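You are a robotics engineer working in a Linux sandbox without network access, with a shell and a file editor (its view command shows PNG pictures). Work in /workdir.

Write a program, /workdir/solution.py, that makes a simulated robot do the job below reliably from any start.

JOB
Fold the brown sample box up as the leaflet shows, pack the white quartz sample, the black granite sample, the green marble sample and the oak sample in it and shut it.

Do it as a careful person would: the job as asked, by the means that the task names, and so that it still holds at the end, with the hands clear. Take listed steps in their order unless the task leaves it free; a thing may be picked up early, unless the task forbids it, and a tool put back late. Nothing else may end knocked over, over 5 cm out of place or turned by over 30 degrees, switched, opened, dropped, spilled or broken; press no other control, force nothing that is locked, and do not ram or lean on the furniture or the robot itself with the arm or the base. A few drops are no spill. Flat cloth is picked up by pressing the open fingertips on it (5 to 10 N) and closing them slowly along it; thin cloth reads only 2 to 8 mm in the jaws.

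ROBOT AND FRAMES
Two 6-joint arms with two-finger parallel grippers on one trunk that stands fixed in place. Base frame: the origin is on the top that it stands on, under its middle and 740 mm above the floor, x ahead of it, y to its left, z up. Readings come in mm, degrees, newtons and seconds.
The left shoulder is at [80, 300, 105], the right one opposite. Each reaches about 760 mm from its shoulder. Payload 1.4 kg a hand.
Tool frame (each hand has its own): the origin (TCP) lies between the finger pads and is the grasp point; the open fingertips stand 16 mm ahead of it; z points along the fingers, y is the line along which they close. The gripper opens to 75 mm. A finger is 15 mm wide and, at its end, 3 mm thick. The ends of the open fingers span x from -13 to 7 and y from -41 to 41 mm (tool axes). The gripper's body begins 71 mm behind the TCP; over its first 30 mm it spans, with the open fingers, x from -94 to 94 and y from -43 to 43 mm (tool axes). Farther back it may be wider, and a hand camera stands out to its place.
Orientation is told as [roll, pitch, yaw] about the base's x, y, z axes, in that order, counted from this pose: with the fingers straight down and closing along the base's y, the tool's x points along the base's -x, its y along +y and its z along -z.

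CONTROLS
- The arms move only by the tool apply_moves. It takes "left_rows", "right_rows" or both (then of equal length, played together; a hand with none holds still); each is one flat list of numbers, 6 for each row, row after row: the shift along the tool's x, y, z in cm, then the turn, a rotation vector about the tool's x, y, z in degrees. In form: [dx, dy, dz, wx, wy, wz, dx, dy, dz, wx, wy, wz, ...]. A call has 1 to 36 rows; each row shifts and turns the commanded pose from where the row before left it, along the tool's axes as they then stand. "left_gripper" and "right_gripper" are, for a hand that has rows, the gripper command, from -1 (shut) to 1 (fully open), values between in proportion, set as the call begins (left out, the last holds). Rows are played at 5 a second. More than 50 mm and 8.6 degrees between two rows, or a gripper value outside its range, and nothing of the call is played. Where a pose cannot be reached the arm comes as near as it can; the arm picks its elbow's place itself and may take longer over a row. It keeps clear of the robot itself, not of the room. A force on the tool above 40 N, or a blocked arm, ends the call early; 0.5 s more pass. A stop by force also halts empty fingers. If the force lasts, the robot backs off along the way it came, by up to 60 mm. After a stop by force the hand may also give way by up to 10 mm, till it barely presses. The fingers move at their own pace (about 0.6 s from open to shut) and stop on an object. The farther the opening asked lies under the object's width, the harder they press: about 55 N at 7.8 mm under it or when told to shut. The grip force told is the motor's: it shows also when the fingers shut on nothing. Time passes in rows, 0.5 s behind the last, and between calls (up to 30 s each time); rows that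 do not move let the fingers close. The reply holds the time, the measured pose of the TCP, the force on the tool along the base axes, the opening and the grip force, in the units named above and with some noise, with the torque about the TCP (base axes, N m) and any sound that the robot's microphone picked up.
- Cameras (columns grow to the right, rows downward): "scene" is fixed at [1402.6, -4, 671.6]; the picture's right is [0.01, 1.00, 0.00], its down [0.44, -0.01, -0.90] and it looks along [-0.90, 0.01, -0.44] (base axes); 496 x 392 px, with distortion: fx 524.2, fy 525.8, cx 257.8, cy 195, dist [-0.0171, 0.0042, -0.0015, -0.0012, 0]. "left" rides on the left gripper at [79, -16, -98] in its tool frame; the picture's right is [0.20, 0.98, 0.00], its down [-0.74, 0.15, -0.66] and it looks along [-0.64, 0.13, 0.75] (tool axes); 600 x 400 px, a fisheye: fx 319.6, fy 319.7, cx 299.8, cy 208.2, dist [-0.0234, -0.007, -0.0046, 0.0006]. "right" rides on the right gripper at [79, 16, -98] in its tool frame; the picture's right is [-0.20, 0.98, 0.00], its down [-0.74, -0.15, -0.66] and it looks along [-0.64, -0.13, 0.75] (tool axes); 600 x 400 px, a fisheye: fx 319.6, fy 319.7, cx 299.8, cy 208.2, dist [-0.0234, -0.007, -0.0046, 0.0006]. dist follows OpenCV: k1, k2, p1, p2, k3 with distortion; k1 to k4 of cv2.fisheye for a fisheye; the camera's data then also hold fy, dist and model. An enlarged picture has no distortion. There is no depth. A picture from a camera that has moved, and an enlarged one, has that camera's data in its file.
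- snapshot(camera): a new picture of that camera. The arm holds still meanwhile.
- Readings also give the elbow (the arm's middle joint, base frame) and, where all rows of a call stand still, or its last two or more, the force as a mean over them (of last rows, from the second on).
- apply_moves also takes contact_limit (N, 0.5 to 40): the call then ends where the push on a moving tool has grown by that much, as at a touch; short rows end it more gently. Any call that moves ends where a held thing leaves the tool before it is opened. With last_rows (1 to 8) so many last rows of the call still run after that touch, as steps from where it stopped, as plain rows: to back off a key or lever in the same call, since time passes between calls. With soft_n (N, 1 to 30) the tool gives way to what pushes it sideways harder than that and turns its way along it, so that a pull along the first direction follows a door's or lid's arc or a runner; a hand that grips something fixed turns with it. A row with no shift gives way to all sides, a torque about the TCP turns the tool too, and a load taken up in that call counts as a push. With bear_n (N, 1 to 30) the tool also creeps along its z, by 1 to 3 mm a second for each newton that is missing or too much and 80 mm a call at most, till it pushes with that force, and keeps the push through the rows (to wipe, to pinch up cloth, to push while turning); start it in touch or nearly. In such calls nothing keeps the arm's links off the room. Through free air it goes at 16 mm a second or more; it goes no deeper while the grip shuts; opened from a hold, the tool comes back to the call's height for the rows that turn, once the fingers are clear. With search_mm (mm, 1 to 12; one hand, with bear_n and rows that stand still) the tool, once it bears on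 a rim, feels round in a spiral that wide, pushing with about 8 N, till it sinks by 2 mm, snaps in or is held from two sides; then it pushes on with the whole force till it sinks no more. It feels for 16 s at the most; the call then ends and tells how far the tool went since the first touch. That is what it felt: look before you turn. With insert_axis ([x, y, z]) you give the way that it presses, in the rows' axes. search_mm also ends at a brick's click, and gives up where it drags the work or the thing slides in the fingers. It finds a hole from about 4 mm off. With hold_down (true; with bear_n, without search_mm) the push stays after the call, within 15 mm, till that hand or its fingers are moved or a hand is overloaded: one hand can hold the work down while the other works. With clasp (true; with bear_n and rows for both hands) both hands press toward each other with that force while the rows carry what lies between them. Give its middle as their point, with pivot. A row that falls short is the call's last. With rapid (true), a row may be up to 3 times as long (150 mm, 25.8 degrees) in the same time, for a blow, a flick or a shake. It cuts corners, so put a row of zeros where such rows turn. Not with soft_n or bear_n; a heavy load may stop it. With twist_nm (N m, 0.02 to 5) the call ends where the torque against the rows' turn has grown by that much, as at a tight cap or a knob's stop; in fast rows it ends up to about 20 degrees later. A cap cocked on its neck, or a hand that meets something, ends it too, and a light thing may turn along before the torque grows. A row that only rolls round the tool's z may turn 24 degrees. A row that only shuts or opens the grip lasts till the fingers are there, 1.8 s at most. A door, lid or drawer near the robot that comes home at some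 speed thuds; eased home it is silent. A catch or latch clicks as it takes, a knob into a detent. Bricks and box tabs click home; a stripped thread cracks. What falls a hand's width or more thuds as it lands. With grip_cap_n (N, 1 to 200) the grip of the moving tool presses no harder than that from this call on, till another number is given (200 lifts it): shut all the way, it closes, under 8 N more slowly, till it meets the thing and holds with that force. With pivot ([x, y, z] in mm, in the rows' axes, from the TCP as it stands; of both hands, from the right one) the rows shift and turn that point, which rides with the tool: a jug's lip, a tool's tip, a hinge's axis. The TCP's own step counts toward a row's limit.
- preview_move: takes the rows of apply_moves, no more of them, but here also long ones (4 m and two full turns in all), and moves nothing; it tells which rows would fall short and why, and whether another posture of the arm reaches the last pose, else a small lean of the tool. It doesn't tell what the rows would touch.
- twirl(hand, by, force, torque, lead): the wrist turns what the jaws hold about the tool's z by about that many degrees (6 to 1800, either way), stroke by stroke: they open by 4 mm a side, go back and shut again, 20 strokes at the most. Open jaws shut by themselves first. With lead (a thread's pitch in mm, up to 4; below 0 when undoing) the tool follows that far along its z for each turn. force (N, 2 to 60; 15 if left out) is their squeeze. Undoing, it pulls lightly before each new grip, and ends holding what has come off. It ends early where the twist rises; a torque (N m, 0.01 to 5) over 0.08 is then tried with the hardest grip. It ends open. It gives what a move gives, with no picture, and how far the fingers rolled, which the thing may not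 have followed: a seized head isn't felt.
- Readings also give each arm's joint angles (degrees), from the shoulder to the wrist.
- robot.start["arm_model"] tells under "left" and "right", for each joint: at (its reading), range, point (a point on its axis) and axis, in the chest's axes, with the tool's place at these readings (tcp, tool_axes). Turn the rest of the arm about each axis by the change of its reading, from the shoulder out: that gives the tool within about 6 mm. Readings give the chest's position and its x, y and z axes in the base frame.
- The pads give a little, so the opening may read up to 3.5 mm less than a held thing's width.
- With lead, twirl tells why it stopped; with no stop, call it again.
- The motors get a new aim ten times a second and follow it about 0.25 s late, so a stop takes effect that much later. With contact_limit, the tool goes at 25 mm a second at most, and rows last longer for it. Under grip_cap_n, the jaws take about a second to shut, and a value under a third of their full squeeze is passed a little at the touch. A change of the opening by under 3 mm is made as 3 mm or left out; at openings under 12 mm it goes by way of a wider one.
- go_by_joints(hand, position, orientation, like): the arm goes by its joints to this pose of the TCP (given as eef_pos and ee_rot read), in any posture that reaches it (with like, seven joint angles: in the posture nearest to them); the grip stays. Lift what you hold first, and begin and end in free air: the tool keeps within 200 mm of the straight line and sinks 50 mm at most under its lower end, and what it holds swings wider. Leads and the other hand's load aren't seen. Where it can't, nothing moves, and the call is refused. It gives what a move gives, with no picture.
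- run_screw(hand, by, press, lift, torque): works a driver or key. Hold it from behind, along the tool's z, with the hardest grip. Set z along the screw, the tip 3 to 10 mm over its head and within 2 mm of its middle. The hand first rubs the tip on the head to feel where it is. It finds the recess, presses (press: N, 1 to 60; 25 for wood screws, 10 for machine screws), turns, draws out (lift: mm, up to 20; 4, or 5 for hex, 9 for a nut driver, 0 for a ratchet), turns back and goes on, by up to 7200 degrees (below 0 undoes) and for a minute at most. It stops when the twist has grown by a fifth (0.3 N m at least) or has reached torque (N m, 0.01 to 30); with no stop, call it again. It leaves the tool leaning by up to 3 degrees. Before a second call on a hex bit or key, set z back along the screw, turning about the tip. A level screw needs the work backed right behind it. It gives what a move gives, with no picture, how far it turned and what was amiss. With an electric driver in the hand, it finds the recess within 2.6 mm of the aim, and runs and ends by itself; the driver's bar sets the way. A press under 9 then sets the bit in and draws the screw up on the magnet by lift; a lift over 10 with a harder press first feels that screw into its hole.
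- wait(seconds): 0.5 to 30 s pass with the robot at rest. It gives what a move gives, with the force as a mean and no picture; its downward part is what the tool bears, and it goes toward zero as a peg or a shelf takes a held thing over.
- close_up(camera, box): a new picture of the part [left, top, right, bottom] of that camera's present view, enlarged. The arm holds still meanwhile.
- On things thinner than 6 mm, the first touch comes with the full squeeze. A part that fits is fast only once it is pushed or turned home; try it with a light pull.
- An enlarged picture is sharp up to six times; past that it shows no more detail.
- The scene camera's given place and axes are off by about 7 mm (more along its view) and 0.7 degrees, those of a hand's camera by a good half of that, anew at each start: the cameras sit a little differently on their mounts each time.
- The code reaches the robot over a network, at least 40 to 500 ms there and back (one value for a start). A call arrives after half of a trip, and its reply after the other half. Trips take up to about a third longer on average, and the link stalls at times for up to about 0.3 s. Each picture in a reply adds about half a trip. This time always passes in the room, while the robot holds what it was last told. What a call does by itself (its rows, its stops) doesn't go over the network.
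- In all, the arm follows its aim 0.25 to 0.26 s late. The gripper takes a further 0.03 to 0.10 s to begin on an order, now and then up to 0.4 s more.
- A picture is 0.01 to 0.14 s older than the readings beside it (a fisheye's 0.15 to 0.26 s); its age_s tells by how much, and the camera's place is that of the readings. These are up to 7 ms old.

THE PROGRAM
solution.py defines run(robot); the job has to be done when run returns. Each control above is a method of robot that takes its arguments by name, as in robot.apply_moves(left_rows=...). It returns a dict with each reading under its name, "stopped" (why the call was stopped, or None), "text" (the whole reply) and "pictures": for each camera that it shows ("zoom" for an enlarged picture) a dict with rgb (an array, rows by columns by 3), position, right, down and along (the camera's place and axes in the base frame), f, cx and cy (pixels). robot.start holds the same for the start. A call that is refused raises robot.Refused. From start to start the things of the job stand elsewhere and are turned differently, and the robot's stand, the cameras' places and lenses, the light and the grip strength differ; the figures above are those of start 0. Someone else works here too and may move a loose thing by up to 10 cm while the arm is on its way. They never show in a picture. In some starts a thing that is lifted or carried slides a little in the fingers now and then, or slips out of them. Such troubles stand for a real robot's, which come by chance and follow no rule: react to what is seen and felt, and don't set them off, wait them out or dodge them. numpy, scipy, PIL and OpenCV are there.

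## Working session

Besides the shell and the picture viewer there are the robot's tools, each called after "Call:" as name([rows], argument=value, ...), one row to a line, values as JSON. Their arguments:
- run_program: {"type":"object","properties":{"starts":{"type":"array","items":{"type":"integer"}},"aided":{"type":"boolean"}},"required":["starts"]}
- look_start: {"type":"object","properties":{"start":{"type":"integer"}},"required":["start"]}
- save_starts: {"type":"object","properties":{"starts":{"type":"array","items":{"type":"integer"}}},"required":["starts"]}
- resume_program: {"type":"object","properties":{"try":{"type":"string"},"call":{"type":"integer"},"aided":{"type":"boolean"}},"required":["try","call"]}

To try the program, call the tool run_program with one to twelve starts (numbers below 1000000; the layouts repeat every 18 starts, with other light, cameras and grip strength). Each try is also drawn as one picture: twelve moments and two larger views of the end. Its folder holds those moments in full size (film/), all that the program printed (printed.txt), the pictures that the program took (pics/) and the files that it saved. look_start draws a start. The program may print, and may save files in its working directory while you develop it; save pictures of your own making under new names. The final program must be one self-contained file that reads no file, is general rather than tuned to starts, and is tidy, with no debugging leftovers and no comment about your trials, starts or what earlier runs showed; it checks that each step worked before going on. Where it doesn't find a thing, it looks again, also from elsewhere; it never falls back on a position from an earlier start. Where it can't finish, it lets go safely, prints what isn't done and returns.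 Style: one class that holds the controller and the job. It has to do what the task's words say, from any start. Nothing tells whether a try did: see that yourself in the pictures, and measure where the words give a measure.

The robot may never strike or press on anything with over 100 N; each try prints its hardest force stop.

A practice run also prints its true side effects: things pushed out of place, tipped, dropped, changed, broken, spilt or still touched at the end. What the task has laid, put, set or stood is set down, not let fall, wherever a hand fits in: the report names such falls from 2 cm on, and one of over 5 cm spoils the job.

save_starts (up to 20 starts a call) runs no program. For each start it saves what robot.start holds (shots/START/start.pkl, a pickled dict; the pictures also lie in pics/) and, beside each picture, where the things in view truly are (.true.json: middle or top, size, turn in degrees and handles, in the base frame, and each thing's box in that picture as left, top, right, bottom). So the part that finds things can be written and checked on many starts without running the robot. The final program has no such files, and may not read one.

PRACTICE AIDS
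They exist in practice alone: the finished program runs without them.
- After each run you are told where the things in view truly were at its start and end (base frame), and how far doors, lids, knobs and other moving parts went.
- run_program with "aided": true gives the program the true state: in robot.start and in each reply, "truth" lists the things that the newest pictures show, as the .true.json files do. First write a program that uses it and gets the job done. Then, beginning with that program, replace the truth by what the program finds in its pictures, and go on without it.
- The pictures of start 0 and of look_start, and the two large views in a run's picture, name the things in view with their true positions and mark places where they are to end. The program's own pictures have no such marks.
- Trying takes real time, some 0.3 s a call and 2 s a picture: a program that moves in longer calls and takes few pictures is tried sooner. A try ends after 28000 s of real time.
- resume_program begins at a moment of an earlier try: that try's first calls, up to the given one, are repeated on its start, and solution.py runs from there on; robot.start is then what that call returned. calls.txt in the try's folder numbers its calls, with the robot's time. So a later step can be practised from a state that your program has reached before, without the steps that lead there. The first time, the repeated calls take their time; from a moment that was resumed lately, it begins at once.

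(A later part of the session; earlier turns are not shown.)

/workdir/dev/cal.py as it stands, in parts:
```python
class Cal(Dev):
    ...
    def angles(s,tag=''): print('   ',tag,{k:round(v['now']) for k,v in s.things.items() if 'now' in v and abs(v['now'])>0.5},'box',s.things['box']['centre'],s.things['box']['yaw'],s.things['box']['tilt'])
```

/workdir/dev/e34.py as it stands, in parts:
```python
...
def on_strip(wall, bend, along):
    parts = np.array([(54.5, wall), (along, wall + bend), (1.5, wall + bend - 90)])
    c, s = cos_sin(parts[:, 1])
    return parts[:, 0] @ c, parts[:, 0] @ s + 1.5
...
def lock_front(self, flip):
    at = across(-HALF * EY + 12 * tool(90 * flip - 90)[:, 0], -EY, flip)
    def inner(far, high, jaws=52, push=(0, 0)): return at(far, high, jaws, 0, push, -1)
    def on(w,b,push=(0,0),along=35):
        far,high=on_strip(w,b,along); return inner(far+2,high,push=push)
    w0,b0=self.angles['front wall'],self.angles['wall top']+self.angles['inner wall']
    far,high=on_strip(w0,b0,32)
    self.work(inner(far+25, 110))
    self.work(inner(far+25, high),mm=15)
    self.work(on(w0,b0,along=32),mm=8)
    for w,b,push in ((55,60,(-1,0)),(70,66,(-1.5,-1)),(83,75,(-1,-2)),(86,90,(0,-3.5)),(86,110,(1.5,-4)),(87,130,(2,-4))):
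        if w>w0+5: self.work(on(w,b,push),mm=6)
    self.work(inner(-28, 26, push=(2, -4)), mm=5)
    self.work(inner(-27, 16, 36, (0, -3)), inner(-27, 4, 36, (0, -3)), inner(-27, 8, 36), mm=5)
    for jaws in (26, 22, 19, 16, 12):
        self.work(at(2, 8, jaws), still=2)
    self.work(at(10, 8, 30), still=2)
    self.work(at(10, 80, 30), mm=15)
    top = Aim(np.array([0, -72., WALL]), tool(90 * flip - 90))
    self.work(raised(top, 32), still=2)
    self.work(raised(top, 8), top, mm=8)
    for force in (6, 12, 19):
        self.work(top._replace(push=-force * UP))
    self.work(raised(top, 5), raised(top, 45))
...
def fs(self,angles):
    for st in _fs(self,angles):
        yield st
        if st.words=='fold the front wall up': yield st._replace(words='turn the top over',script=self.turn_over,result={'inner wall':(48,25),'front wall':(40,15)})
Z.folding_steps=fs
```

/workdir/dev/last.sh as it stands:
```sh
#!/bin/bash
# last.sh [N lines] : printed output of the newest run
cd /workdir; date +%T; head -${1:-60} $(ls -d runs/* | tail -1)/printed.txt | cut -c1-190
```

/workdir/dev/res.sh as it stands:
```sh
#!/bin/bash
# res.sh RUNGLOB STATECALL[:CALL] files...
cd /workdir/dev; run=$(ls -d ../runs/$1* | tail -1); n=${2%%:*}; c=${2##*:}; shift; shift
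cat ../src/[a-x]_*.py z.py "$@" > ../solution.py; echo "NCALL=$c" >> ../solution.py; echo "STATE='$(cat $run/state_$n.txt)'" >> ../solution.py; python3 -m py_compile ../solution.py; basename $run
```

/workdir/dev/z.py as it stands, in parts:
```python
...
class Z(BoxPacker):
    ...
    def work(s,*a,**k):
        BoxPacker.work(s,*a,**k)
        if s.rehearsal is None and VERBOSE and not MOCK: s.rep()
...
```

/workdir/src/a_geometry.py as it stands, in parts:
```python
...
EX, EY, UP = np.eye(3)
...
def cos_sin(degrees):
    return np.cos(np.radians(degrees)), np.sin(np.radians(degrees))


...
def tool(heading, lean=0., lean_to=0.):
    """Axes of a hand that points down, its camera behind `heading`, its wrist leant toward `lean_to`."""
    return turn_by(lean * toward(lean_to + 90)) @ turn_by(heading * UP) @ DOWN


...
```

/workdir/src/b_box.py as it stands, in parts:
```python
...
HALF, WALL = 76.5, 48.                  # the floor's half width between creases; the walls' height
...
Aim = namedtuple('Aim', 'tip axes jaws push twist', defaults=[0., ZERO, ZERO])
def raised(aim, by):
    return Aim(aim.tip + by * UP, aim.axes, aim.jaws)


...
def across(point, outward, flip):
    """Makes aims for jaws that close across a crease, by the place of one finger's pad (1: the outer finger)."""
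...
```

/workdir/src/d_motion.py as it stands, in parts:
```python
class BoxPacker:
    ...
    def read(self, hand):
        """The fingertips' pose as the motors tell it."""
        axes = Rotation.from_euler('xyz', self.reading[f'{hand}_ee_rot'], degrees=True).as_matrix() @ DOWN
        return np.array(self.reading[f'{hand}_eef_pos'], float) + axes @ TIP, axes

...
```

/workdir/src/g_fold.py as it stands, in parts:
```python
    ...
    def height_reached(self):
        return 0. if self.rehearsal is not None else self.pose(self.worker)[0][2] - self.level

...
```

```bash
cd /workdir && python3 - <<'EOF'
s=open('dev/e34.py').read()
s=s.replace("        yield st\n","        if st.words!='fold the front wall up': yield st\n")
s=s.replace("'front wall':(40,15)","'front wall':(25,5)")
s=s.replace("((55,60,(-1,0))","((38,58,(-1,0)),(55,62,(-1.2,0))")
open('dev/e34.py','w').write(s)
EOF
dev/res.sh 068_start0 268 e34.py; sed -n 5,18p runs/068_start0/printed.txt | cut -c1-150
```

```text
068_start0
[251 630s]    -1,-137,105 e-1,1,-5 F-0,-0,2 op50 H-1,-1,-16 | | box 5,-4,1
[252 632s]    -1,-138,55 e-1,0,-1 F-0,0,0 op50 H-1,-1,-16 | | box 5,-4,1
[253 635s]    -0,-74,73 e-0,2,-3 F-0,1,1 op24 H-1,-2,-16 | FW=81 WT=4 LFE=86 RS=70 RFE=86 | box 5,-4,1
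[254 636s]    -0,-76,73 e-0,4,-1 F-0,1,1 op2 H-1,-2,-16 | FW=89 WT=1 LFE=89 RFE=89 | box 5,-4,1
[255 638s]    1,-96,71 e1,-2,-1 F-0,-1,0 op2 H-1,-0,-16 | FW=72 WT=8 IW=9 LFE=83 RFE=82 | box 5,-4,1
[256 639s]    1,-108,66 e1,-2,-0 F-1,-3,-2 op2 H-1,1,-15 | FW=59 WT=14 IW=17 RFE=76 | box 5,-4,1
[257 640s]    1,-119,57 e1,-3,-1 F-0,-3,-3 op2 H-1,1,-16 | FW=44 IW=32 RFE=67 | box 5,-4,1
[258 642s]    1,-128,46 e1,-4,-1 F-0,-2,-4 op2 H-1,1,-15 | FW=28 IW=47 | box 5,-4,1
[259 643s]    1,-134,29 e1,-5,-5 F-0,-1,-4 op2 H-1,0,-16 | FW=10 IW=67 | box 5,-4,1
[260 644s]    1,-134,19 e1,-3,-4 F-0,0,-5 op2 H-1,-0,-15 | FW=-0 WT=9 IW=81 | box 5,-4,1
[262 652s]    0,-118,58 e0,-1,2 F-0,0,-1 op2 H-1,-0,-15 | FW=46 WT=1 IW=43 | box 5,-6,1
[263 654s]    -1,-118,56 e-1,-1,-0 F-0,0,0 op30 H-1,-0,-15 | FW=36 | box 5,-6,1
[264 655s]    -1,-117,98 e-1,-0,-3 F-0,0,1 op30 H-1,-0,-15 | FW=24 | box 5,-6,1
[268 662s] track at 312,48,43 err -4,-3,-1 s0.48/355 r0.38/276
```

Call:
resume_program(try="068_start0", call=268, aided=true)

```text
start 0: the program ran to its end; ended at 736 s after 39 calls; force stops 0; side effects: none; picture: runs/069_start0/film.png
truly, at the start (base frame, mm): brown sample box middle [181.0, -24.0, 2.0], turned 44.0 degrees; white quartz sample middle [527.0, 187.0, 14.0], turned -154.0 degrees; brown sample box inside top [179.0, -23.0, 3.0], turned 44.0 degrees; black granite sample middle [410.0, 230.0, 14.0], turned -154.0 degrees; green marble sample middle [458.0, 147.0, 14.0], turned -146.0 degrees; oak sample middle [479.0, 270.0, 14.0], turned -153.0 degrees; blue sample tray middle [469.0, 209.0, 6.0], turned -150.0 degrees; brown sample box inner wall middle [288.0, -136.0, 2.0], turned to 0.0 degrees (shut 90.0, open 0.0); brown sample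 box wall top middle [269.0, -116.0, 2.0], turned to -0.0 degrees (shut 90.0, open 0.0); brown sample box front wall middle [250.0, -97.0, 2.0], turned to -0.0 degrees (shut 90.0, open 0.0); brown sample box left front ear middle [179.0, -167.0, 2.0], turned to -0.0 degrees (shut 90.0, open 0.0); brown sample box right back ear middle [183.0, 118.0, 2.0], turned to 0.0 degrees (shut 90.0, open 0.0); brown sample box right front ear middle [324.0, -28.0, 2.0], turned to -0.0 degrees (shut 90.0, open 0.0); brown sample box right side middle [253.0, 46.0, 2.0], turned to -0.0 degrees (shut 90.0, open 0.0); brown sample box right lid wing middle [107.0, 182.0, 2.0], turned to 0.0 degrees (shut 90.0, open 0.0); brown sample box left side middle [108.0, -94.0, 2.0], turned to -0.0 degrees (shut 90.0, open 0.0)
truly, at the end (base frame, mm): brown sample box middle [314.0, 45.0, 2.0], turned 43.0 degrees; white quartz sample middle [527.0, 187.0, 14.0], turned -154.0 degrees; brown sample box inside top [313.0, 46.0, 3.0], turned 43.0 degrees; black granite sample middle [410.0, 230.0, 14.0], turned -154.0 degrees; green marble sample middle [458.0, 147.0, 14.0], turned -146.0 degrees; oak sample middle [479.0, 270.0, 14.0], turned -153.0 degrees; brown sample box inner wall middle [385.0, -30.0, 68.0], turned to 51.9 degrees (shut 90.0, open 0.0); brown sample box left front ear middle [329.0, -47.0, 30.0], turned to 83.0 degrees (shut 90.0, open 0.0); brown sample box left side middle [255.0, -10.0, 25.0], turned to 79.5 degrees (shut 90.0, open 0.0); brown sample box wall top middle [388.0, -34.0, 43.0], turned to 1.5 degrees (shut 90.0, open 0.0); brown sample box front wall middle [377.0, -21.0, 21.0], turned to 52.7 degrees (shut 90.0, open 0.0); brown sample box right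 front ear middle [406.0, 24.0, 30.0], turned to 79.6 degrees (shut 90.0, open 0.0); brown sample box left back ear middle [225.0, 61.0, 30.0], turned to 90.5 degrees (shut 90.0, open 0.0); brown sample box right side middle [373.0, 100.0, 25.0], turned to 79.5 degrees (shut 90.0, open 0.0); brown sample box right back ear middle [305.0, 135.0, 30.0], turned to 92.2 degrees (shut 90.0, open 0.0); brown sample box back wall middle [246.0, 119.0, 2.0], turned to 0.1 degrees (shut 90.0, open 0.0)
truly, parts that move: brown sample box inner wall turns from 90 (shut) to 0 (open) degrees: 0 at the start, -0.2 to 91.2 on the way, 51.9 at the end; brown sample box wall top turns from 90 (shut) to 0 (open) degrees: -0 at the start, -0 to 13.8 on the way, 1.5 at the end; brown sample box front wall turns from 90 (shut) to 0 (open) degrees: -0 at the start, -0.1 to 95.2 on the way, 52.7 at the end; brown sample box left front ear turns from 90 (shut) to 0 (open) degrees: -0 at the start, -0 to 114.5 on the way, 83 at the end; brown sample box right back ear turns from 90 (shut) to 0 (open) degrees: 0 at the start, 0 to 92.3 on the way, 92.2 at the end; brown sample box right front ear turns from 90 (shut) to 0 (open) degrees: -0 at the start, -0 to 117.6 on the way, 79.6 at the end; brown sample box right side turns from 90 (shut) to 0 (open) degrees: -0 at the start, -0 to 79.6 on the way, 79.5 at the end; brown sample box right lid wing turns from 90 (shut) to 0 (open) degrees: 0 at the start, 0 to 0 on the way, 0 at the end
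4 WT=4 RFE=74 | box 5,-3,1
[281 691s]    -13,-99,76 e-1,0,-2 F-0,1,-0 op52 H-1,-2,-16 | FW=67 IW=64 RFE=80 | box 5,-4,1
[282 693s]    -14,-82,69 e-2,-3,-1 F-0,1,-2 op52 H-1,-1,-15 | FW=77 WT=7 IW=70 RFE=86 | box 5,-4,1
[283 694s]    -14,-75,65 e-2,-2,6 F0,-0,-6 op52 H-1,-2,-17 | FW=83 LFE=93 RFE=96 | box 5,-4,1
[284 696s]    -14,-73,62 e-2,1,15 F0,-2,-10 op52 H-1,0,-16 | FW=88 LFE=99 RFE=103 | box 5,-4,1
[285 697s]    -14,-69,57 e-2,9,21 F1,-4,-12 op52 H-1,0,-16 | FW=92 LFE=107 RS=73 RFE=111 | box 5,-4,1
[286 699s]    -14,-66,54 e-2,9,28 F1,-4,-15 op52 H-1,0,-16 | FW=95 IW=73 LS=76 LFE=112 RS=75 RFE=116 | box 5,-4,1
[287 701s]    -14,-56,51 e-2,11,43 F2,-1,-17 op36 H-1,-1,-16 | WT=11 RS=77 | box 5,-4,1
[288 703s]    -14,-58,51 e-2,8,43 F2,-1,-17 op28 H-1,-1,-16 | IW=77 LS=78 | box 5,-4,1
[289 704s]    -14,-61,51 e-2,7,43 F2,-1,-17 op24 H-1,-1,-16 | LFE=114 | box 5,-4,1
[290 706s]    -13,-63,51 e-1,6,43 F2,-0,-17 op20 H-1,-1,-16 | RS=79 | box 5,-4,1
[291 707s]    -13,-65,52 e-1,6,44 F2,-0,-17 op17 H-1,-1,-16 | FW=93 IW=80 LFE=106 | box 5,-4,1
[292 709s]    -13,-66,52 e-1,6,44 F2,-0,-17 op12 H-1,-1,-16 | RFE=105 | box 5,-4,1
[293 710s]    -13,-72,51 e-1,-0,43 F2,0,-17 op30 H-1,-1,-16 | | box 5,-4,1
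[294 712s]    -13,-75,77 e-1,-3,-3 F-0,1,1 op30 H-1,-1,-16 | FW=84 WT=3 IW=53 LFE=88 RFE=88 | box 5,-4,1
[295 714s]    -2,-75,79 e-2,-3,-1 F-0,1,0 op0 H-1,-1,-16 | FW=71 LFE=85 RFE=85 | box 5,-4,1
[296 716s]    -1,-75,59 e-1,-3,11 F0,1,-4 op0 H-1,-1,-16 | FW=77 WT=6 IW=71 | box 5,-4,1
[297 717s]    -1,-76,54 e-1,-4,6 F0,1,-8 op0 H-1,-1,-16 | FW=74 WT=10 IW=90 | box 5,-4,1
[298 718s]    -1,-75,52 e-1,-3,4 F0,1,-13 op0 H-1,-1,-16 | | box 5,-4,1
[299 720s]    -1,-76,51 e-1,-4,3 F1,1,-20 op0 H-1,-1,-16 | | box 5,-4,1
[300 722s]    -0,-76,91 e-0,-4,-2 F-0,1,1 op0 H-1,-1,-16 | FW=55 WT=2 IW=53 RFE=80 | box 5,-4,1
[304 728s] track at 314,45,43 err -3,-3,-1 s0.38/370 r0.32/313 FW 85/53 WT 86/2 IW 103/52 LS 90/80 RS 90/80 RFE 90/80
[304 728s] measure True 2 s0.38/370 r0.34/315 FW 45 IW 102
[304 728s] inspect at 314,45,43 err -3,-3,-1 s0.38/370 r0.34/315 FW 45/53 WT 86/2 IW 102/52 LS 90/80 RS 90/80 RFE 90/80
[304 728s] OVERRIDE angles
[307 734s] track at 314,45,43 err -3,-3,-1 s0.61/357 r0.53/342
[307 734s] measure True 2 s0.61/358 r0.53/342 FW 54 WT 0 IW 51 LS 78 LFE 84 RS 81 RFE 81
[307 734s] inspect at 314,45,43 err -3,-3,-1 s0.61/358 r0.53/342 FW 54/53 WT 0/2 IW 51/52 LS 78/80 LFE 84/83 RS 81/80 RFE 81/80
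[307 734s] STEP lock the front wall cpu 10
[307 734s] END cpu 10
```

```bash
cd /workdir
dev/res.sh 069_start0 307 e34.py
```

```text
069_start0
```

Call:
resume_program(try="069_start0", call=307, aided=true)

```text
start 0: the program ran to its end; ended at 805 s after 37 calls; force stops 0; side effects: none; picture: runs/070_start0/film.png
truly, at the start (base frame, mm): brown sample box middle [181.0, -24.0, 2.0], turned 44.0 degrees; white quartz sample middle [527.0, 187.0, 14.0], turned -154.0 degrees; brown sample box inside top [179.0, -23.0, 3.0], turned 44.0 degrees; black granite sample middle [410.0, 230.0, 14.0], turned -154.0 degrees; green marble sample middle [458.0, 147.0, 14.0], turned -146.0 degrees; oak sample middle [479.0, 270.0, 14.0], turned -153.0 degrees; blue sample tray middle [469.0, 209.0, 6.0], turned -150.0 degrees; brown sample box inner wall middle [288.0, -136.0, 2.0], turned to 0.0 degrees (shut 90.0, open 0.0); brown sample box wall top middle [269.0, -116.0, 2.0], turned to -0.0 degrees (shut 90.0, open 0.0); brown sample box front wall middle [250.0, -97.0, 2.0], turned to -0.0 degrees (shut 90.0, open 0.0); brown sample box left front ear middle [179.0, -167.0, 2.0], turned to -0.0 degrees (shut 90.0, open 0.0); brown sample box right back ear middle [183.0, 118.0, 2.0], turned to 0.0 degrees (shut 90.0, open 0.0); brown sample box right front ear middle [324.0, -28.0, 2.0], turned to -0.0 degrees (shut 90.0, open 0.0); brown sample box right side middle [253.0, 46.0, 2.0], turned to -0.0 degrees (shut 90.0, open 0.0); brown sample box right lid wing middle [107.0, 182.0, 2.0], turned to 0.0 degrees (shut 90.0, open 0.0); brown sample box left side middle [108.0, -94.0, 2.0], turned to -0.0 degrees (shut 90.0,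 open 0.0)
truly, at the end (base frame, mm): brown sample box middle [317.0, 43.0, 2.0], turned 43.0 degrees; white quartz sample middle [527.0, 187.0, 14.0], turned -154.0 degrees; brown sample box inside top [316.0, 44.0, 3.0], turned 43.0 degrees; black granite sample middle [410.0, 230.0, 14.0], turned -154.0 degrees; green marble sample middle [458.0, 147.0, 14.0], turned -146.0 degrees; oak sample middle [479.0, 270.0, 14.0], turned -153.0 degrees; brown sample box left front ear middle [332.0, -49.0, 30.0], turned to 83.0 degrees (shut 90.0, open 0.0); brown sample box inner wall middle [387.0, -32.0, 58.0], turned to 72.8 degrees (shut 90.0, open 0.0); brown sample box left side middle [258.0, -12.0, 25.0], turned to 80.5 degrees (shut 90.0, open 0.0); brown sample box wall top middle [395.0, -41.0, 36.0], turned to 10.8 degrees (shut 90.0, open 0.0); brown sample box front wall middle [382.0, -26.0, 18.0], turned to 42.0 degrees (shut 90.0, open 0.0); brown sample box left back ear middle [228.0, 59.0, 30.0], turned to 90.5 degrees (shut 90.0, open 0.0); brown sample box right front ear middle [412.0, 20.0, 31.0], turned to 73.5 degrees (shut 90.0, open 0.0); brown sample box right side middle [376.0, 99.0, 25.0], turned to 77.7 degrees (shut 90.0, open 0.0); brown sample box right back ear middle [308.0, 133.0, 31.0], turned to 92.2 degrees (shut 90.0, open 0.0); brown sample box back wall middle [248.0, 116.0, 2.0], turned to 0.1 degrees (shut 90.0, open 0.0)
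truly, parts that move: brown sample box inner wall turns from 90 (shut) to 0 (open) degrees: 0 at the start, 0 to 126.1 on the way, 72.8 at the end; brown sample box wall top turns from 90 (shut) to 0 (open) degrees: -0 at the start, -0 to 27.8 on the way, 10.8 at the end; brown sample box front wall turns from 90 (shut) to 0 (open) degrees: -0 at the start, -0 to 95.2 on the way, 42 at the end; brown sample box left front ear turns from 90 (shut) to 0 (open) degrees: -0 at the start, -0 to 114.5 on the way, 83 at the end; brown sample box right back ear turns from 90 (shut) to 0 (open) degrees: 0 at the start, 0 to 92.3 on the way, 92.2 at the end; brown sample box right front ear turns from 90 (shut) to 0 (open) degrees: -0 at the start, -0 to 117.6 on the way, 73.5 at the end; brown sample box right side turns from 90 (shut) to 0 (open) degrees: -0 at the start, -0 to 86.5 on the way, 77.7 at the end; brown sample box right lid wing turns from 90 (shut) to 0 (open) degrees: 0 at the start, 0 to 0 on the way, 0 at the end
 F-0,0,1 op52 H-1,-1,-17 | | box 5,-3,1
[318 759s]    -12,-96,74 e0,3,-4 F-0,1,1 op52 H-1,-3,-17 | FW=76 IW=60 LFE=86 RS=77 RFE=86 | box 5,-3,1
[319 761s]    -12,-80,68 e-0,-0,-2 F-0,1,-1 op52 H-1,-1,-16 | FW=88 WT=4 IW=65 LFE=89 RFE=89 | box 5,-3,1
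[320 762s]    -12,-78,60 e0,-4,0 F0,0,-4 op52 H-1,-2,-17 | IW=79 | box 5,-3,1
[321 764s]    -12,-79,55 e-0,-5,7 F0,-1,-7 op52 H-1,-1,-17 | WT=7 IW=89 | box 5,-3,1
[322 765s]    -12,-79,50 e-0,-0,14 F0,-2,-10 op52 H-1,0,-16 | IW=93 LFE=91 RS=80 RFE=91 | box 5,-3,1
[323 767s]    -12,-78,44 e0,-3,18 F1,-2,-11 op52 H-1,0,-16 | FW=90 WT=10 IW=103 LS=81 | box 5,-3,1
[324 769s]    -12,-63,36 e-0,5,28 F1,-1,-11 op36 H-1,-1,-16 | WT=15 IW=108 RS=83 | box 5,-3,1
[325 771s]    -12,-63,34 e-0,3,26 F1,-0,-10 op28 H-1,-1,-16 | IW=114 LS=84 | box 5,-3,1
[326 772s]    -12,-66,34 e-0,2,26 F1,-0,-10 op24 H-1,-1,-16 | IW=119 | box 5,-3,1
[327 774s]    -12,-67,34 e-0,2,26 F1,-0,-10 op21 H-1,-1,-16 | WT=20 IW=121 RS=85 | box 5,-3,1
[328 776s]    -12,-69,34 e0,2,26 F1,-0,-10 op18 H-1,-1,-16 | IW=126 LS=86 | box 5,-3,1
[329 777s]    -12,-71,34 e-0,2,26 F1,-0,-10 op15 H-1,-1,-16 | WT=28 | box 5,-3,1
[330 778s]    -11,-67,23 e1,5,15 F0,-1,-6 op30 H-1,-1,-16 | WT=21 | box 5,-3,1
[331 780s]    -13,-71,76 e-1,0,-4 F-0,-0,2 op30 H-1,-1,-16 | FW=53 WT=11 IW=73 LS=80 LFE=83 RS=80 RFE=80 | box 5,-3,1
[332 782s]    -0,-72,76 e-0,-0,-4 F-0,0,2 op0 H-1,-1,-16 | | box 5,-3,1
[333 784s]    -1,-72,49 e-1,-0,1 F-0,0,-0 op0 H-1,-1,-16 | FW=48 IW=76 RFE=78 | box 5,-3,1
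[334 785s]    -3,-72,36 e-3,0,-12 F0,0,-2 op0 H-1,-1,-16 | FW=40 IW=93 RFE=74 | box 5,-3,1
[335 786s]    -4,-73,30 e-4,-1,-18 F0,0,-5 op0 H-1,-1,-16 | FW=36 WT=14 IW=98 | box 5,-3,1
[336 788s]    -5,-73,28 e-5,-1,-20 F0,0,-11 op0 H-1,-1,-16 | | box 5,-3,1
[337 790s]    -1,-71,90 e-1,1,-3 F-0,-0,1 op0 H-1,-1,-16 | FW=42 WT=11 IW=73 RS=78 | box 5,-3,1
[341 797s] track at 317,43,43 err -3,-4,-1 s0.36/344 r0.33/266 FW 92/42 WT 86/11 IW 96/73 RS 90/78 RFE 90/74
[341 797s] measure True 2 s0.36/344 r0.33/267 FW 33 IW 3
[341 797s] inspect at 317,43,43 err -3,-4,-1 s0.36/344 r0.33/267 FW 33/42 WT 86/11 IW 3/73 RS 90/78 RFE 90/74
[341 797s] OVERRIDE angles
[344 803s] track at 317,43,43 err -3,-4,-1 s0.59/346 r0.54/316
[344 803s] measure True 2 s0.60/338 r0.54/316 FW 42 WT 6 IW 81 LS 81 LFE 84 RS 78 RFE 72
[344 803s] inspect at 317,43,43 err -3,-4,-1 s0.60/338 r0.54/316 FW 42/42 WT 6/11 IW 81/73 LS 81/80 LFE 84/83 RS 78/78 RFE 72/74
[344 803s] STEP lock the front wall cpu 11
[344 803s] END cpu 11
```

```bash
cd /workdir && dev/last.sh 16
```

```text
08:29:11
[307 736s] STEP lock the front wall cpu 0
[307 736s] DO lock the front wall  right (1,) room 20 hold 0,25,2 z-0,-62,-79 up-44,-44
[310 740s] track at 314,45,43 err -3,-3,-1 s0.61/356 l0.50/230
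[314 750s] track at 317,43,43 err -6,-1,-1 s0.46/303 r0.53/85
[315 754s]    -13,-153,106 e-1,-1,-4 F-0,0,1 op52 H-1,-1,-17 | FW=52 LFE=83 | box 5,-3,1
[316 756s]    -13,-154,75 e-1,-2,-1 F-0,0,1 op52 H-1,-1,-17 | | box 5,-3,1
[317 757s]    -13,-131,74 e-1,-2,-2 F-0,0,1 op52 H-1,-1,-17 | | box 5,-3,1
[318 759s]    -12,-96,74 e0,3,-4 F-0,1,1 op52 H-1,-3,-17 | FW=76 IW=60 LFE=86 RS=77 RFE=86 | box 5,-3,1
[319 761s]    -12,-80,68 e-0,-0,-2 F-0,1,-1 op52 H-1,-1,-16 | FW=88 WT=4 IW=65 LFE=89 RFE=89 | box 5,-3,1
[320 762s]    -12,-78,60 e0,-4,0 F0,0,-4 op52 H-1,-2,-17 | IW=79 | box 5,-3,1
[321 764s]    -12,-79,55 e-0,-5,7 F0,-1,-7 op52 H-1,-1,-17 | WT=7 IW=89 | box 5,-3,1
[322 765s]    -12,-79,50 e-0,-0,14 F0,-2,-10 op52 H-1,0,-16 | IW=93 LFE=91 RS=80 RFE=91 | box 5,-3,1
[323 767s]    -12,-78,44 e0,-3,18 F1,-2,-11 op52 H-1,0,-16 | FW=90 WT=10 IW=103 LS=81 | box 5,-3,1
[324 769s]    -12,-63,36 e-0,5,28 F1,-1,-11 op36 H-1,-1,-16 | WT=15 IW=108 RS=83 | box 5,-3,1
[325 771s]    -12,-63,34 e-0,3,26 F1,-0,-10 op28 H-1,-1,-16 | IW=114 LS=84 | box 5,-3,1
[326 772s]    -12,-66,34 e-0,2,26 F1,-0,-10 op24 H-1,-1,-16 | IW=119 | box 5,-3,1
```

```bash
cd /workdir && cat > dev/e35.py <<'EOF'
def lock_front(self, flip):
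    at = across(-HALF * EY + 12 * tool(90 * flip - 90)[:, 0], -EY, flip)
    def inner(far, high, jaws=52, push=(0, 0)): return at(far, high, jaws, 0, push, -1)
    def on(w,b,push=(0,0),along=36):
        far,high=on_strip(w,b,along); return inner(far,high,push=push)
    w0,b0=self.angles['front wall'],self.angles['wall top']+self.angles['inner wall']
    far,high=on_strip(w0,b0,32)
    self.work(inner(far+25, 110))
    self.work(inner(far+25, high),mm=15)
    self.work(on(w0,b0,along=32),mm=8)
    for w,b,push in ((38,58,(-1,0)),(55,62,(-1,0)),(70,66,(-1,-.5)),(85,72,(-1,-1.5)),(88,88,(0,-4)),(88,104,(0,-5)),(88,118,(.5,-5))):
        if w>w0+5: self.work(on(w,max(b,b0+5),push),mm=6)
    self.work(inner(-30, 24, 38, (0, -5)), mm=5)
    self.work(inner(-28, 14, 32, (0, -4)), mm=5)
    for jaws in (26, 20, 14, 8, 0):
        self.work(at(2 - 0*jaws, 10, jaws, 0, (0,-2)) if jaws>8 else at(-3.3,10,jaws,0,(0,0),0), still=2)
    self.work(at(-3.3,10,7,0,(0,0),0), still=2)
    self.work(at(-3.3,4,7,0,(0,-8),0), still=2)
    self.work(at(-3.3,8,30,0,(0,0),0), still=2)
    self.work(at(-3.3,80,30,0,(0,0),0), mm=15)
    top = Aim(np.array([0, -72., WALL]), tool(90 * flip - 90))
    self.work(raised(top, 32), still=2)
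    self.work(raised(top, 8), top, mm=8)
    for force in (6, 12, 19):
        self.work(top._replace(push=-force * UP))
    self.work(raised(top, 5), raised(top, 45))
Z.lock_front=lock_front
EOF
dev/res.sh 069_start0 307 e34.py e35.py
```

```text
069_start0
```

Call:
resume_program(try="069_start0", call=307, aided=true)

```text
start 0: the program ran to its end; ended at 816 s after 41 calls; force stops 0; side effects: none; picture: runs/071_start0/film.png
truly, at the start (base frame, mm): brown sample box middle [181.0, -24.0, 2.0], turned 44.0 degrees; white quartz sample middle [527.0, 187.0, 14.0], turned -154.0 degrees; brown sample box inside top [179.0, -23.0, 3.0], turned 44.0 degrees; black granite sample middle [410.0, 230.0, 14.0], turned -154.0 degrees; green marble sample middle [458.0, 147.0, 14.0], turned -146.0 degrees; oak sample middle [479.0, 270.0, 14.0], turned -153.0 degrees; blue sample tray middle [469.0, 209.0, 6.0], turned -150.0 degrees; brown sample box inner wall middle [288.0, -136.0, 2.0], turned to 0.0 degrees (shut 90.0, open 0.0); brown sample box wall top middle [269.0, -116.0, 2.0], turned to -0.0 degrees (shut 90.0, open 0.0); brown sample box front wall middle [250.0, -97.0, 2.0], turned to -0.0 degrees (shut 90.0, open 0.0); brown sample box left front ear middle [179.0, -167.0, 2.0], turned to -0.0 degrees (shut 90.0, open 0.0); brown sample box right back ear middle [183.0, 118.0, 2.0], turned to 0.0 degrees (shut 90.0, open 0.0); brown sample box right front ear middle [324.0, -28.0, 2.0], turned to -0.0 degrees (shut 90.0, open 0.0); brown sample box right side middle [253.0, 46.0, 2.0], turned to -0.0 degrees (shut 90.0, open 0.0); brown sample box right lid wing middle [107.0, 182.0, 2.0], turned to 0.0 degrees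 (shut 90.0, open 0.0); brown sample box left side middle [108.0, -94.0, 2.0], turned to -0.0 degrees (shut 90.0, open 0.0)
truly, at the end (base frame, mm): brown sample box middle [317.0, 42.0, 2.0], turned 43.0 degrees; white quartz sample middle [527.0, 187.0, 14.0], turned -154.0 degrees; brown sample box inside top [316.0, 43.0, 3.0], turned 43.0 degrees; black granite sample middle [410.0, 230.0, 14.0], turned -154.0 degrees; green marble sample middle [458.0, 147.0, 14.0], turned -146.0 degrees; oak sample middle [479.0, 270.0, 14.0], turned -153.0 degrees; brown sample box inner wall middle [378.0, -22.0, 59.0], turned to 73.7 degrees (shut 90.0, open 0.0); brown sample box wall top middle [391.0, -36.0, 43.0], turned to 20.0 degrees (shut 90.0, open 0.0); brown sample box left front ear middle [332.0, -49.0, 30.0], turned to 83.0 degrees (shut 90.0, open 0.0); brown sample box front wall middle [380.0, -24.0, 21.0], turned to 52.6 degrees (shut 90.0, open 0.0); brown sample box right front ear middle [409.0, 21.0, 30.0], turned to 79.8 degrees (shut 90.0, open 0.0); brown sample box left side middle [259.0, -13.0, 25.0], turned to 80.5 degrees (shut 90.0, open 0.0); brown sample box right side middle [376.0, 97.0, 25.0], turned to 79.9 degrees (shut 90.0, open 0.0); brown sample box left back ear middle [228.0, 58.0, 30.0], turned to 90.5 degrees (shut 90.0, open 0.0); brown sample box right back ear middle [307.0, 132.0, 30.0], turned to 92.2 degrees (shut 90.0, open 0.0); brown sample box back wall middle [248.0, 115.0, 2.0], turned to 0.2 degrees (shut 90.0, open 0.0)
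truly, parts that move: brown sample box inner wall turns from 90 (shut) to 0 (open) degrees: 0 at the start, 0 to 126.5 on the way, 73.7 at the end; brown sample box wall top turns from 90 (shut) to 0 (open) degrees: -0 at the start, -0 to 43.4 on the way, 20 at the end; brown sample box front wall turns from 90 (shut) to 0 (open) degrees: -0 at the start, -0 to 90.8 on the way, 52.6 at the end; brown sample box left front ear turns from 90 (shut) to 0 (open) degrees: -0 at the start, -0 to 91.5 on the way, 83 at the end; brown sample box right back ear turns from 90 (shut) to 0 (open) degrees: 0 at the start, 0 to 92.2 on the way, 92.2 at the end; brown sample box right front ear turns from 90 (shut) to 0 (open) degrees: -0 at the start, -0 to 91.7 on the way, 79.8 at the end; brown sample box right side turns from 90 (shut) to 0 (open) degrees: -0 at the start, -0 to 90.2 on the way, 79.9 at the end; brown sample box right lid wing turns from 90 (shut) to 0 (open) degrees: 0 at the start, 0 to 0 on the way, 0 at the end
| WT=5 IW=82 | box 4,-3,1
[321 764s]    -13,-72,52 e-1,-3,2 F0,-0,-6 op52 H-1,-1,-17 | WT=7 IW=90 LFE=92 RS=79 RFE=92 | box 4,-3,1
[322 766s]    -12,-74,49 e-0,-3,8 F0,-0,-8 op52 H-1,-0,-16 | IW=94 | box 4,-3,1
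[323 767s]    -13,-66,44 e-1,-1,20 F1,-0,-13 op38 H-1,-1,-16 | WT=11 IW=99 LS=81 | box 4,-3,1
[324 769s]    -13,-64,41 e-1,1,27 F1,-0,-14 op32 H-1,-1,-16 | WT=14 IW=103 RS=82 | box 4,-3,1
[325 770s]    -13,-63,39 e-1,2,29 F1,0,-13 op28 H-1,-1,-16 | IW=110 | box 4,-4,1
[326 772s]    -13,-66,38 e-1,2,28 F1,-0,-13 op23 H-1,-1,-16 | IW=116 LS=83 | box 4,-4,1
[327 774s]    -13,-68,38 e-1,3,28 F1,-0,-13 op18 H-1,-1,-16 | WT=17 IW=122 RS=85 RFE=90 | box 4,-4,1
[328 776s]    -13,-70,38 e-1,3,28 F1,-0,-11 op13 H-1,-1,-16 | WT=25 IW=126 LS=86 | box 4,-4,1
[329 777s]    -13,-71,38 e-1,2,28 F1,-0,-11 op11 H-1,-1,-16 | WT=32 | box 4,-4,1
[330 779s]    -13,-71,40 e-1,2,30 F1,-0,-12 op11 H-1,-1,-16 | WT=38 RS=87 | box 4,-4,1
[331 781s]    -13,-71,36 e-1,2,32 F1,0,-20 op10 H-1,-1,-16 | WT=43 IW=124 | box 4,-4,1
[332 783s]    -15,-67,6 e-3,6,-2 F0,-1,1 op30 H-1,-1,-16 | WT=33 IW=120 | box 4,-4,1
[333 785s]    -12,-74,77 e0,-1,-3 F-0,0,1 op30 H-1,-1,-16 | FW=53 WT=20 IW=74 LS=80 LFE=83 RS=80 RFE=80 | box 4,-4,1
[334 787s]    -1,-72,76 e-1,-0,-4 F-0,0,1 op0 H-1,-1,-16 | | box 4,-4,1
[335 788s]    -1,-72,60 e-1,0,12 F0,0,-4 op0 H-1,-1,-16 | WT=23 IW=86 | box 4,-4,1
[336 790s]    -1,-72,58 e-1,0,10 F0,0,-10 op0 H-1,-1,-16 | | box 4,-4,1
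[337 791s]    -0,-71,56 e-0,1,8 F0,0,-15 op0 H-1,-1,-16 | IW=88 | box 4,-4,1
[338 792s]    -0,-68,47 e-0,4,-1 F0,-0,-18 op0 H-1,-1,-16 | IW=99 LS=90 LFE=88 RS=90 RFE=88 | box 4,-4,1
[339 795s]    -0,-71,92 e-0,1,-1 F-0,-0,0 op0 H-1,-1,-16 | WT=20 IW=74 LS=80 LFE=83 RS=80 RFE=80 | box 4,-4,1
[343 801s] track at 317,42,43 err -3,-4,-0 s0.37/355 r0.29/312 FW 82/53 WT 86/20 IW 96/74 RS 90/80 RFE 91/80
[343 801s] measure True 2 s0.37/360 r0.30/313 FW 45 IW 9
[343 801s] inspect at 317,42,43 err -3,-4,-0 s0.37/360 r0.30/313 FW 45/53 WT 86/20 IW 9/74 RFE 91/80
[343 801s] OVERRIDE angles
[346 807s] track at 317,42,43 err -3,-3,-0 s0.58/342 r0.50/286 WT 8/20
[346 807s] measure False 2 s0.58/341 r0.50/284 FW 54 WT 12 IW 81 LS 81 LFE 84 RS 81 RFE 96
[348 815s] measure True 3 s0.58/351 r0.52/286 r0.49/200 FW 51 WT 15 IW 81 LS 81 LFE 84 RS 81 RFE 78
[348 815s] inspect at 317,42,43 err -3,-3,-0 s0.58/351 r0.52/286 r0.49/200 FW 51/53 WT 15/20 IW 81/74 LS 81/80 LFE 84/83 RS 81/80 RFE 78/80
[348 815s] STEP lock the front wall cpu 13
[348 815s] END cpu 13
```

```bash
cd /workdir && python3 - <<'EOF'
s=open('dev/e35.py').read()
a=s.index("    self.work(inner(-30, 24, 38"); b=s.index("    top = Aim")
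s=s[:a]+"""    self.work(inner(-30, 30, 38, (0, -5)), mm=5)
    def astride(high, jaws, push=0): return at(-3.3 - max(jaws - 12, 0) / 2, high, jaws, 0, (0, -push), 0)
    for _ in range(3):
        self.work(astride(22, 24, 4), still=1)
        self.work(astride(22, 12, 4), still=2)
        self.work(astride(10, 24, 2), still=2)
        if self.height_reached() < 16: break
    for jaws in (18, 12, 0):
        self.work(astride(8, jaws), still=2)
    self.work(astride(8,8), still=2)
    self.work(astride(4,8,6), still=2)
    self.work(astride(8,16), still=2)
    self.work(astride(8,30), still=2)
    self.work(astride(80,30), mm=15)
"""+s[b:]
open('dev/e35.py','w').write(s)
EOF
dev/res.sh 069_start0 307 e34.py e35.py
```

```text
069_start0
```

Call:
resume_program(try="069_start0", call=307, aided=true)

```text
start 0: the program ran to its end; ended at 842 s after 51 calls; force stops 0; side effects: none; picture: runs/072_start0/film.png
truly, at the start (base frame, mm): brown sample box middle [181.0, -24.0, 2.0], turned 44.0 degrees; white quartz sample middle [527.0, 187.0, 14.0], turned -154.0 degrees; brown sample box inside top [179.0, -23.0, 3.0], turned 44.0 degrees; black granite sample middle [410.0, 230.0, 14.0], turned -154.0 degrees; green marble sample middle [458.0, 147.0, 14.0], turned -146.0 degrees; oak sample middle [479.0, 270.0, 14.0], turned -153.0 degrees; blue sample tray middle [469.0, 209.0, 6.0], turned -150.0 degrees; brown sample box inner wall middle [288.0, -136.0, 2.0], turned to 0.0 degrees (shut 90.0, open 0.0); brown sample box wall top middle [269.0, -116.0, 2.0], turned to -0.0 degrees (shut 90.0, open 0.0); brown sample box front wall middle [250.0, -97.0, 2.0], turned to -0.0 degrees (shut 90.0, open 0.0); brown sample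 box left front ear middle [179.0, -167.0, 2.0], turned to -0.0 degrees (shut 90.0, open 0.0); brown sample box right back ear middle [183.0, 118.0, 2.0], turned to 0.0 degrees (shut 90.0, open 0.0); brown sample box right front ear middle [324.0, -28.0, 2.0], turned to -0.0 degrees (shut 90.0, open 0.0); brown sample box right side middle [253.0, 46.0, 2.0], turned to -0.0 degrees (shut 90.0, open 0.0); brown sample box right lid wing middle [107.0, 182.0, 2.0], turned to 0.0 degrees (shut 90.0, open 0.0); brown sample box left side middle [108.0, -94.0, 2.0], turned to -0.0 degrees (shut 90.0, open 0.0)
truly, at the end (base frame, mm): brown sample box middle [316.0, 44.0, 2.0], turned 43.0 degrees; white quartz sample middle [527.0, 187.0, 14.0], turned -154.0 degrees; brown sample box inside top [315.0, 45.0, 3.0], turned 43.0 degrees; black granite sample middle [410.0, 230.0, 14.0], turned -154.0 degrees; green marble sample middle [458.0, 147.0, 14.0], turned -146.0 degrees; oak sample middle [479.0, 270.0, 14.0], turned -153.0 degrees; brown sample box inner wall middle [374.0, -18.0, 55.0], turned to 73.7 degrees (shut 90.0, open 0.0); brown sample box wall top middle [389.0, -34.0, 43.0], turned to 31.4 degrees (shut 90.0, open 0.0); brown sample box right front ear middle [408.0, 23.0, 30.0], turned to 79.7 degrees (shut 90.0, open 0.0); brown sample box front wall middle [378.0, -23.0, 21.0], turned to 52.3 degrees (shut 90.0, open 0.0); brown sample box right side middle [375.0, 99.0, 25.0], turned to 79.8 degrees (shut 90.0, open 0.0); brown sample box left front ear middle [331.0, -47.0, 30.0], turned to 83.0 degrees (shut 90.0, open 0.0); brown sample box left side middle [257.0, -11.0, 25.0], turned to 80.5 degrees (shut 90.0, open 0.0); brown sample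 box right back ear middle [306.0, 134.0, 30.0], turned to 92.1 degrees (shut 90.0, open 0.0); brown sample box left back ear middle [226.0, 60.0, 30.0], turned to 90.4 degrees (shut 90.0, open 0.0); brown sample box back wall middle [247.0, 117.0, 2.0], turned to 0.1 degrees (shut 90.0, open 0.0)
truly, parts that move: brown sample box inner wall turns from 90 (shut) to 0 (open) degrees: 0 at the start, 0 to 125.7 on the way, 73.7 at the end; brown sample box wall top turns from 90 (shut) to 0 (open) degrees: -0 at the start, -0 to 57.6 on the way, 31.4 at the end; brown sample box front wall turns from 90 (shut) to 0 (open) degrees: -0 at the start, -0 to 90.8 on the way, 52.3 at the end; brown sample box left front ear turns from 90 (shut) to 0 (open) degrees: -0 at the start, -0 to 91.8 on the way, 83 at the end; brown sample box right back ear turns from 90 (shut) to 0 (open) degrees: 0 at the start, 0 to 92.2 on the way, 92.1 at the end; brown sample box right front ear turns from 90 (shut) to 0 (open) degrees: -0 at the start, -0 to 91.8 on the way, 79.7 at the end; brown sample box right side turns from 90 (shut) to 0 (open) degrees: -0 at the start, -0 to 87.8 on the way, 79.8 at the end; brown sample box right lid wing turns from 90 (shut) to 0 (open) degrees: 0 at the start, 0 to 0 on the way, 0 at the end
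box 4,-4,1
[329 777s]    -12,-65,22 e-0,2,12 F0,-0,-7 op24 H-1,-1,-16 | IW=126 LS=86 RS=86 | box 4,-4,1
[330 778s]    -12,-66,23 e-0,2,1 F-0,-0,-4 op24 H-1,-1,-16 | | box 4,-4,1
[331 780s]    -12,-71,23 e-0,2,1 F-0,-0,-4 op14 H-1,-1,-16 | WT=44 IW=123 | box 4,-4,1
[332 782s]    -12,-66,9 e0,1,-1 F-0,-0,-1 op22 H-1,-1,-16 | WT=36 | box 4,-4,1
[333 784s]    -12,-69,8 e0,1,0 F-0,-0,-0 op19 H-1,-1,-16 | WT=42 | box 4,-4,1
[334 786s] STOPPED stopped in row 3 (right hand): the held thing left the tool; the commanded pose is now the measured one
[335 787s]    -12,-72,8 e-0,1,-0 F-0,-0,0 op12 H-1,-2,-17 | WT=54 IW=121 | box 5,-3,1
[336 789s]    -12,-74,7 e-0,-0,-1 F-0,0,0 op8 H-1,-2,-17 | WT=57 | box 5,-3,1
[337 790s]    -12,-74,7 e-0,-0,-1 F-0,0,0 op8 H-1,-2,-17 | | box 5,-3,1
[338 792s]    -12,-73,6 e0,-0,2 F0,0,-7 op8 H-1,-2,-17 | | box 5,-3,1
[339 794s]    -13,-70,5 e-1,1,-3 F-0,-0,1 op16 H-1,-2,-17 | WT=50 | box 5,-3,1
[340 796s]    -13,-65,5 e-1,-0,-3 F0,-0,1 op30 H-1,-2,-17 | FW=89 WT=45 IW=109 | box 5,-3,1
[341 799s]    -11,-66,79 e1,-2,-1 F-0,0,0 op31 H-1,-2,-17 | FW=53 WT=31 IW=74 LS=80 LFE=83 RS=80 RFE=80 | box 5,-2,1
[342 800s]    -1,-73,78 e-1,-1,-2 F-0,0,1 op0 H-1,-2,-17 | | box 5,-2,1
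[343 802s]    0,-73,59 e0,-1,11 F0,0,-4 op0 H-1,-2,-17 | IW=76 | box 5,-2,1
[344 804s]    0,-72,57 e0,-0,9 F0,0,-9 op0 H-1,-2,-17 | | box 5,-2,1
[345 805s]    1,-72,56 e1,0,8 F1,0,-15 op0 H-1,-2,-17 | | box 5,-2,1
[346 806s]    1,-72,55 e1,-0,7 F1,0,-21 op0 H-1,-2,-17 | IW=79 | box 5,-2,1
[347 809s]    0,-73,92 e0,-1,-1 F-0,0,0 op0 H-1,-2,-17 | IW=74 | box 5,-2,1
[351 815s] track at 316,44,43 err -4,-4,-0 s0.37/355 r0.23/302 FW 82/52 WT 86/31 IW 96/74 RS 90/80 RFE 90/80
[351 815s] measure True 2 s0.37/355 r0.24/304 FW 48 IW 21
[351 815s] inspect at 316,44,43 err -4,-4,-0 s0.37/355 r0.24/304 FW 48/52 WT 86/31 IW 21/74 RS 90/80 RFE 90/80
[351 815s] OVERRIDE angles
[354 821s] track at 316,44,43 err -4,-3,-0 s0.55/354 r0.40/337 WT -4/31
[354 821s] measure False 2 s0.55/355 r0.41/337 FW 51 WT 45 IW 63 LS 81 LFE 87 RS 81 RFE 105
[356 830s] measure False 3 s0.59/354 r0.52/291 r0.38/173 FW 51 WT 48 IW 60 LS 81 LFE 87 RS 78 RFE 84
[358 841s] measure False 4 s0.61/346 r0.54/284 r0.44/170 r0.51/197 FW 51 WT 51 IW 57 LS 78 LFE 87 RS 81 RFE 21
[358 841s] inspect at 316,44,43 err -4,-3,-0 s0.61/346 r0.54/284 r0.44/170 r0.51/197 FW 51/52 WT 51/31 IW 57/74 LS 78/80 LFE 87/83 RS 81/80 RFE 21/80
[358 841s] OVERRIDE angles
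[358 841s] STEP lock the front wall cpu 18
[358 841s] END cpu 18
```

```bash
cd /workdir
cat > dev/e36.py <<'EOF'
def on_strip(wall, bend, along):
    parts = np.array([(WALL, wall), (6.7, wall + min(bend, 90)), (along + 1, wall + bend), (1.5, wall + bend - 90)])
    c, s = cos_sin(parts[:, 1])
    return parts[:, 0] @ c, parts[:, 0] @ s + 1.5
EOF
sed -i 's/self.work(inner(-30, 30, 38, (0, -5)), mm=5)/self.work(inner(-36, 30, 46, (0, -7)), mm=5); self.work(inner(-30, 26, 38, (0, -7)), mm=5)/' dev/e35.py
sed -i "s/result={'inner wall':(48,25),/result={'inner wall':(48,-9),/" dev/e34.py
dev/res.sh 067_start0 314 e34.py e35.py e36.py
```

```text
067_start0
```

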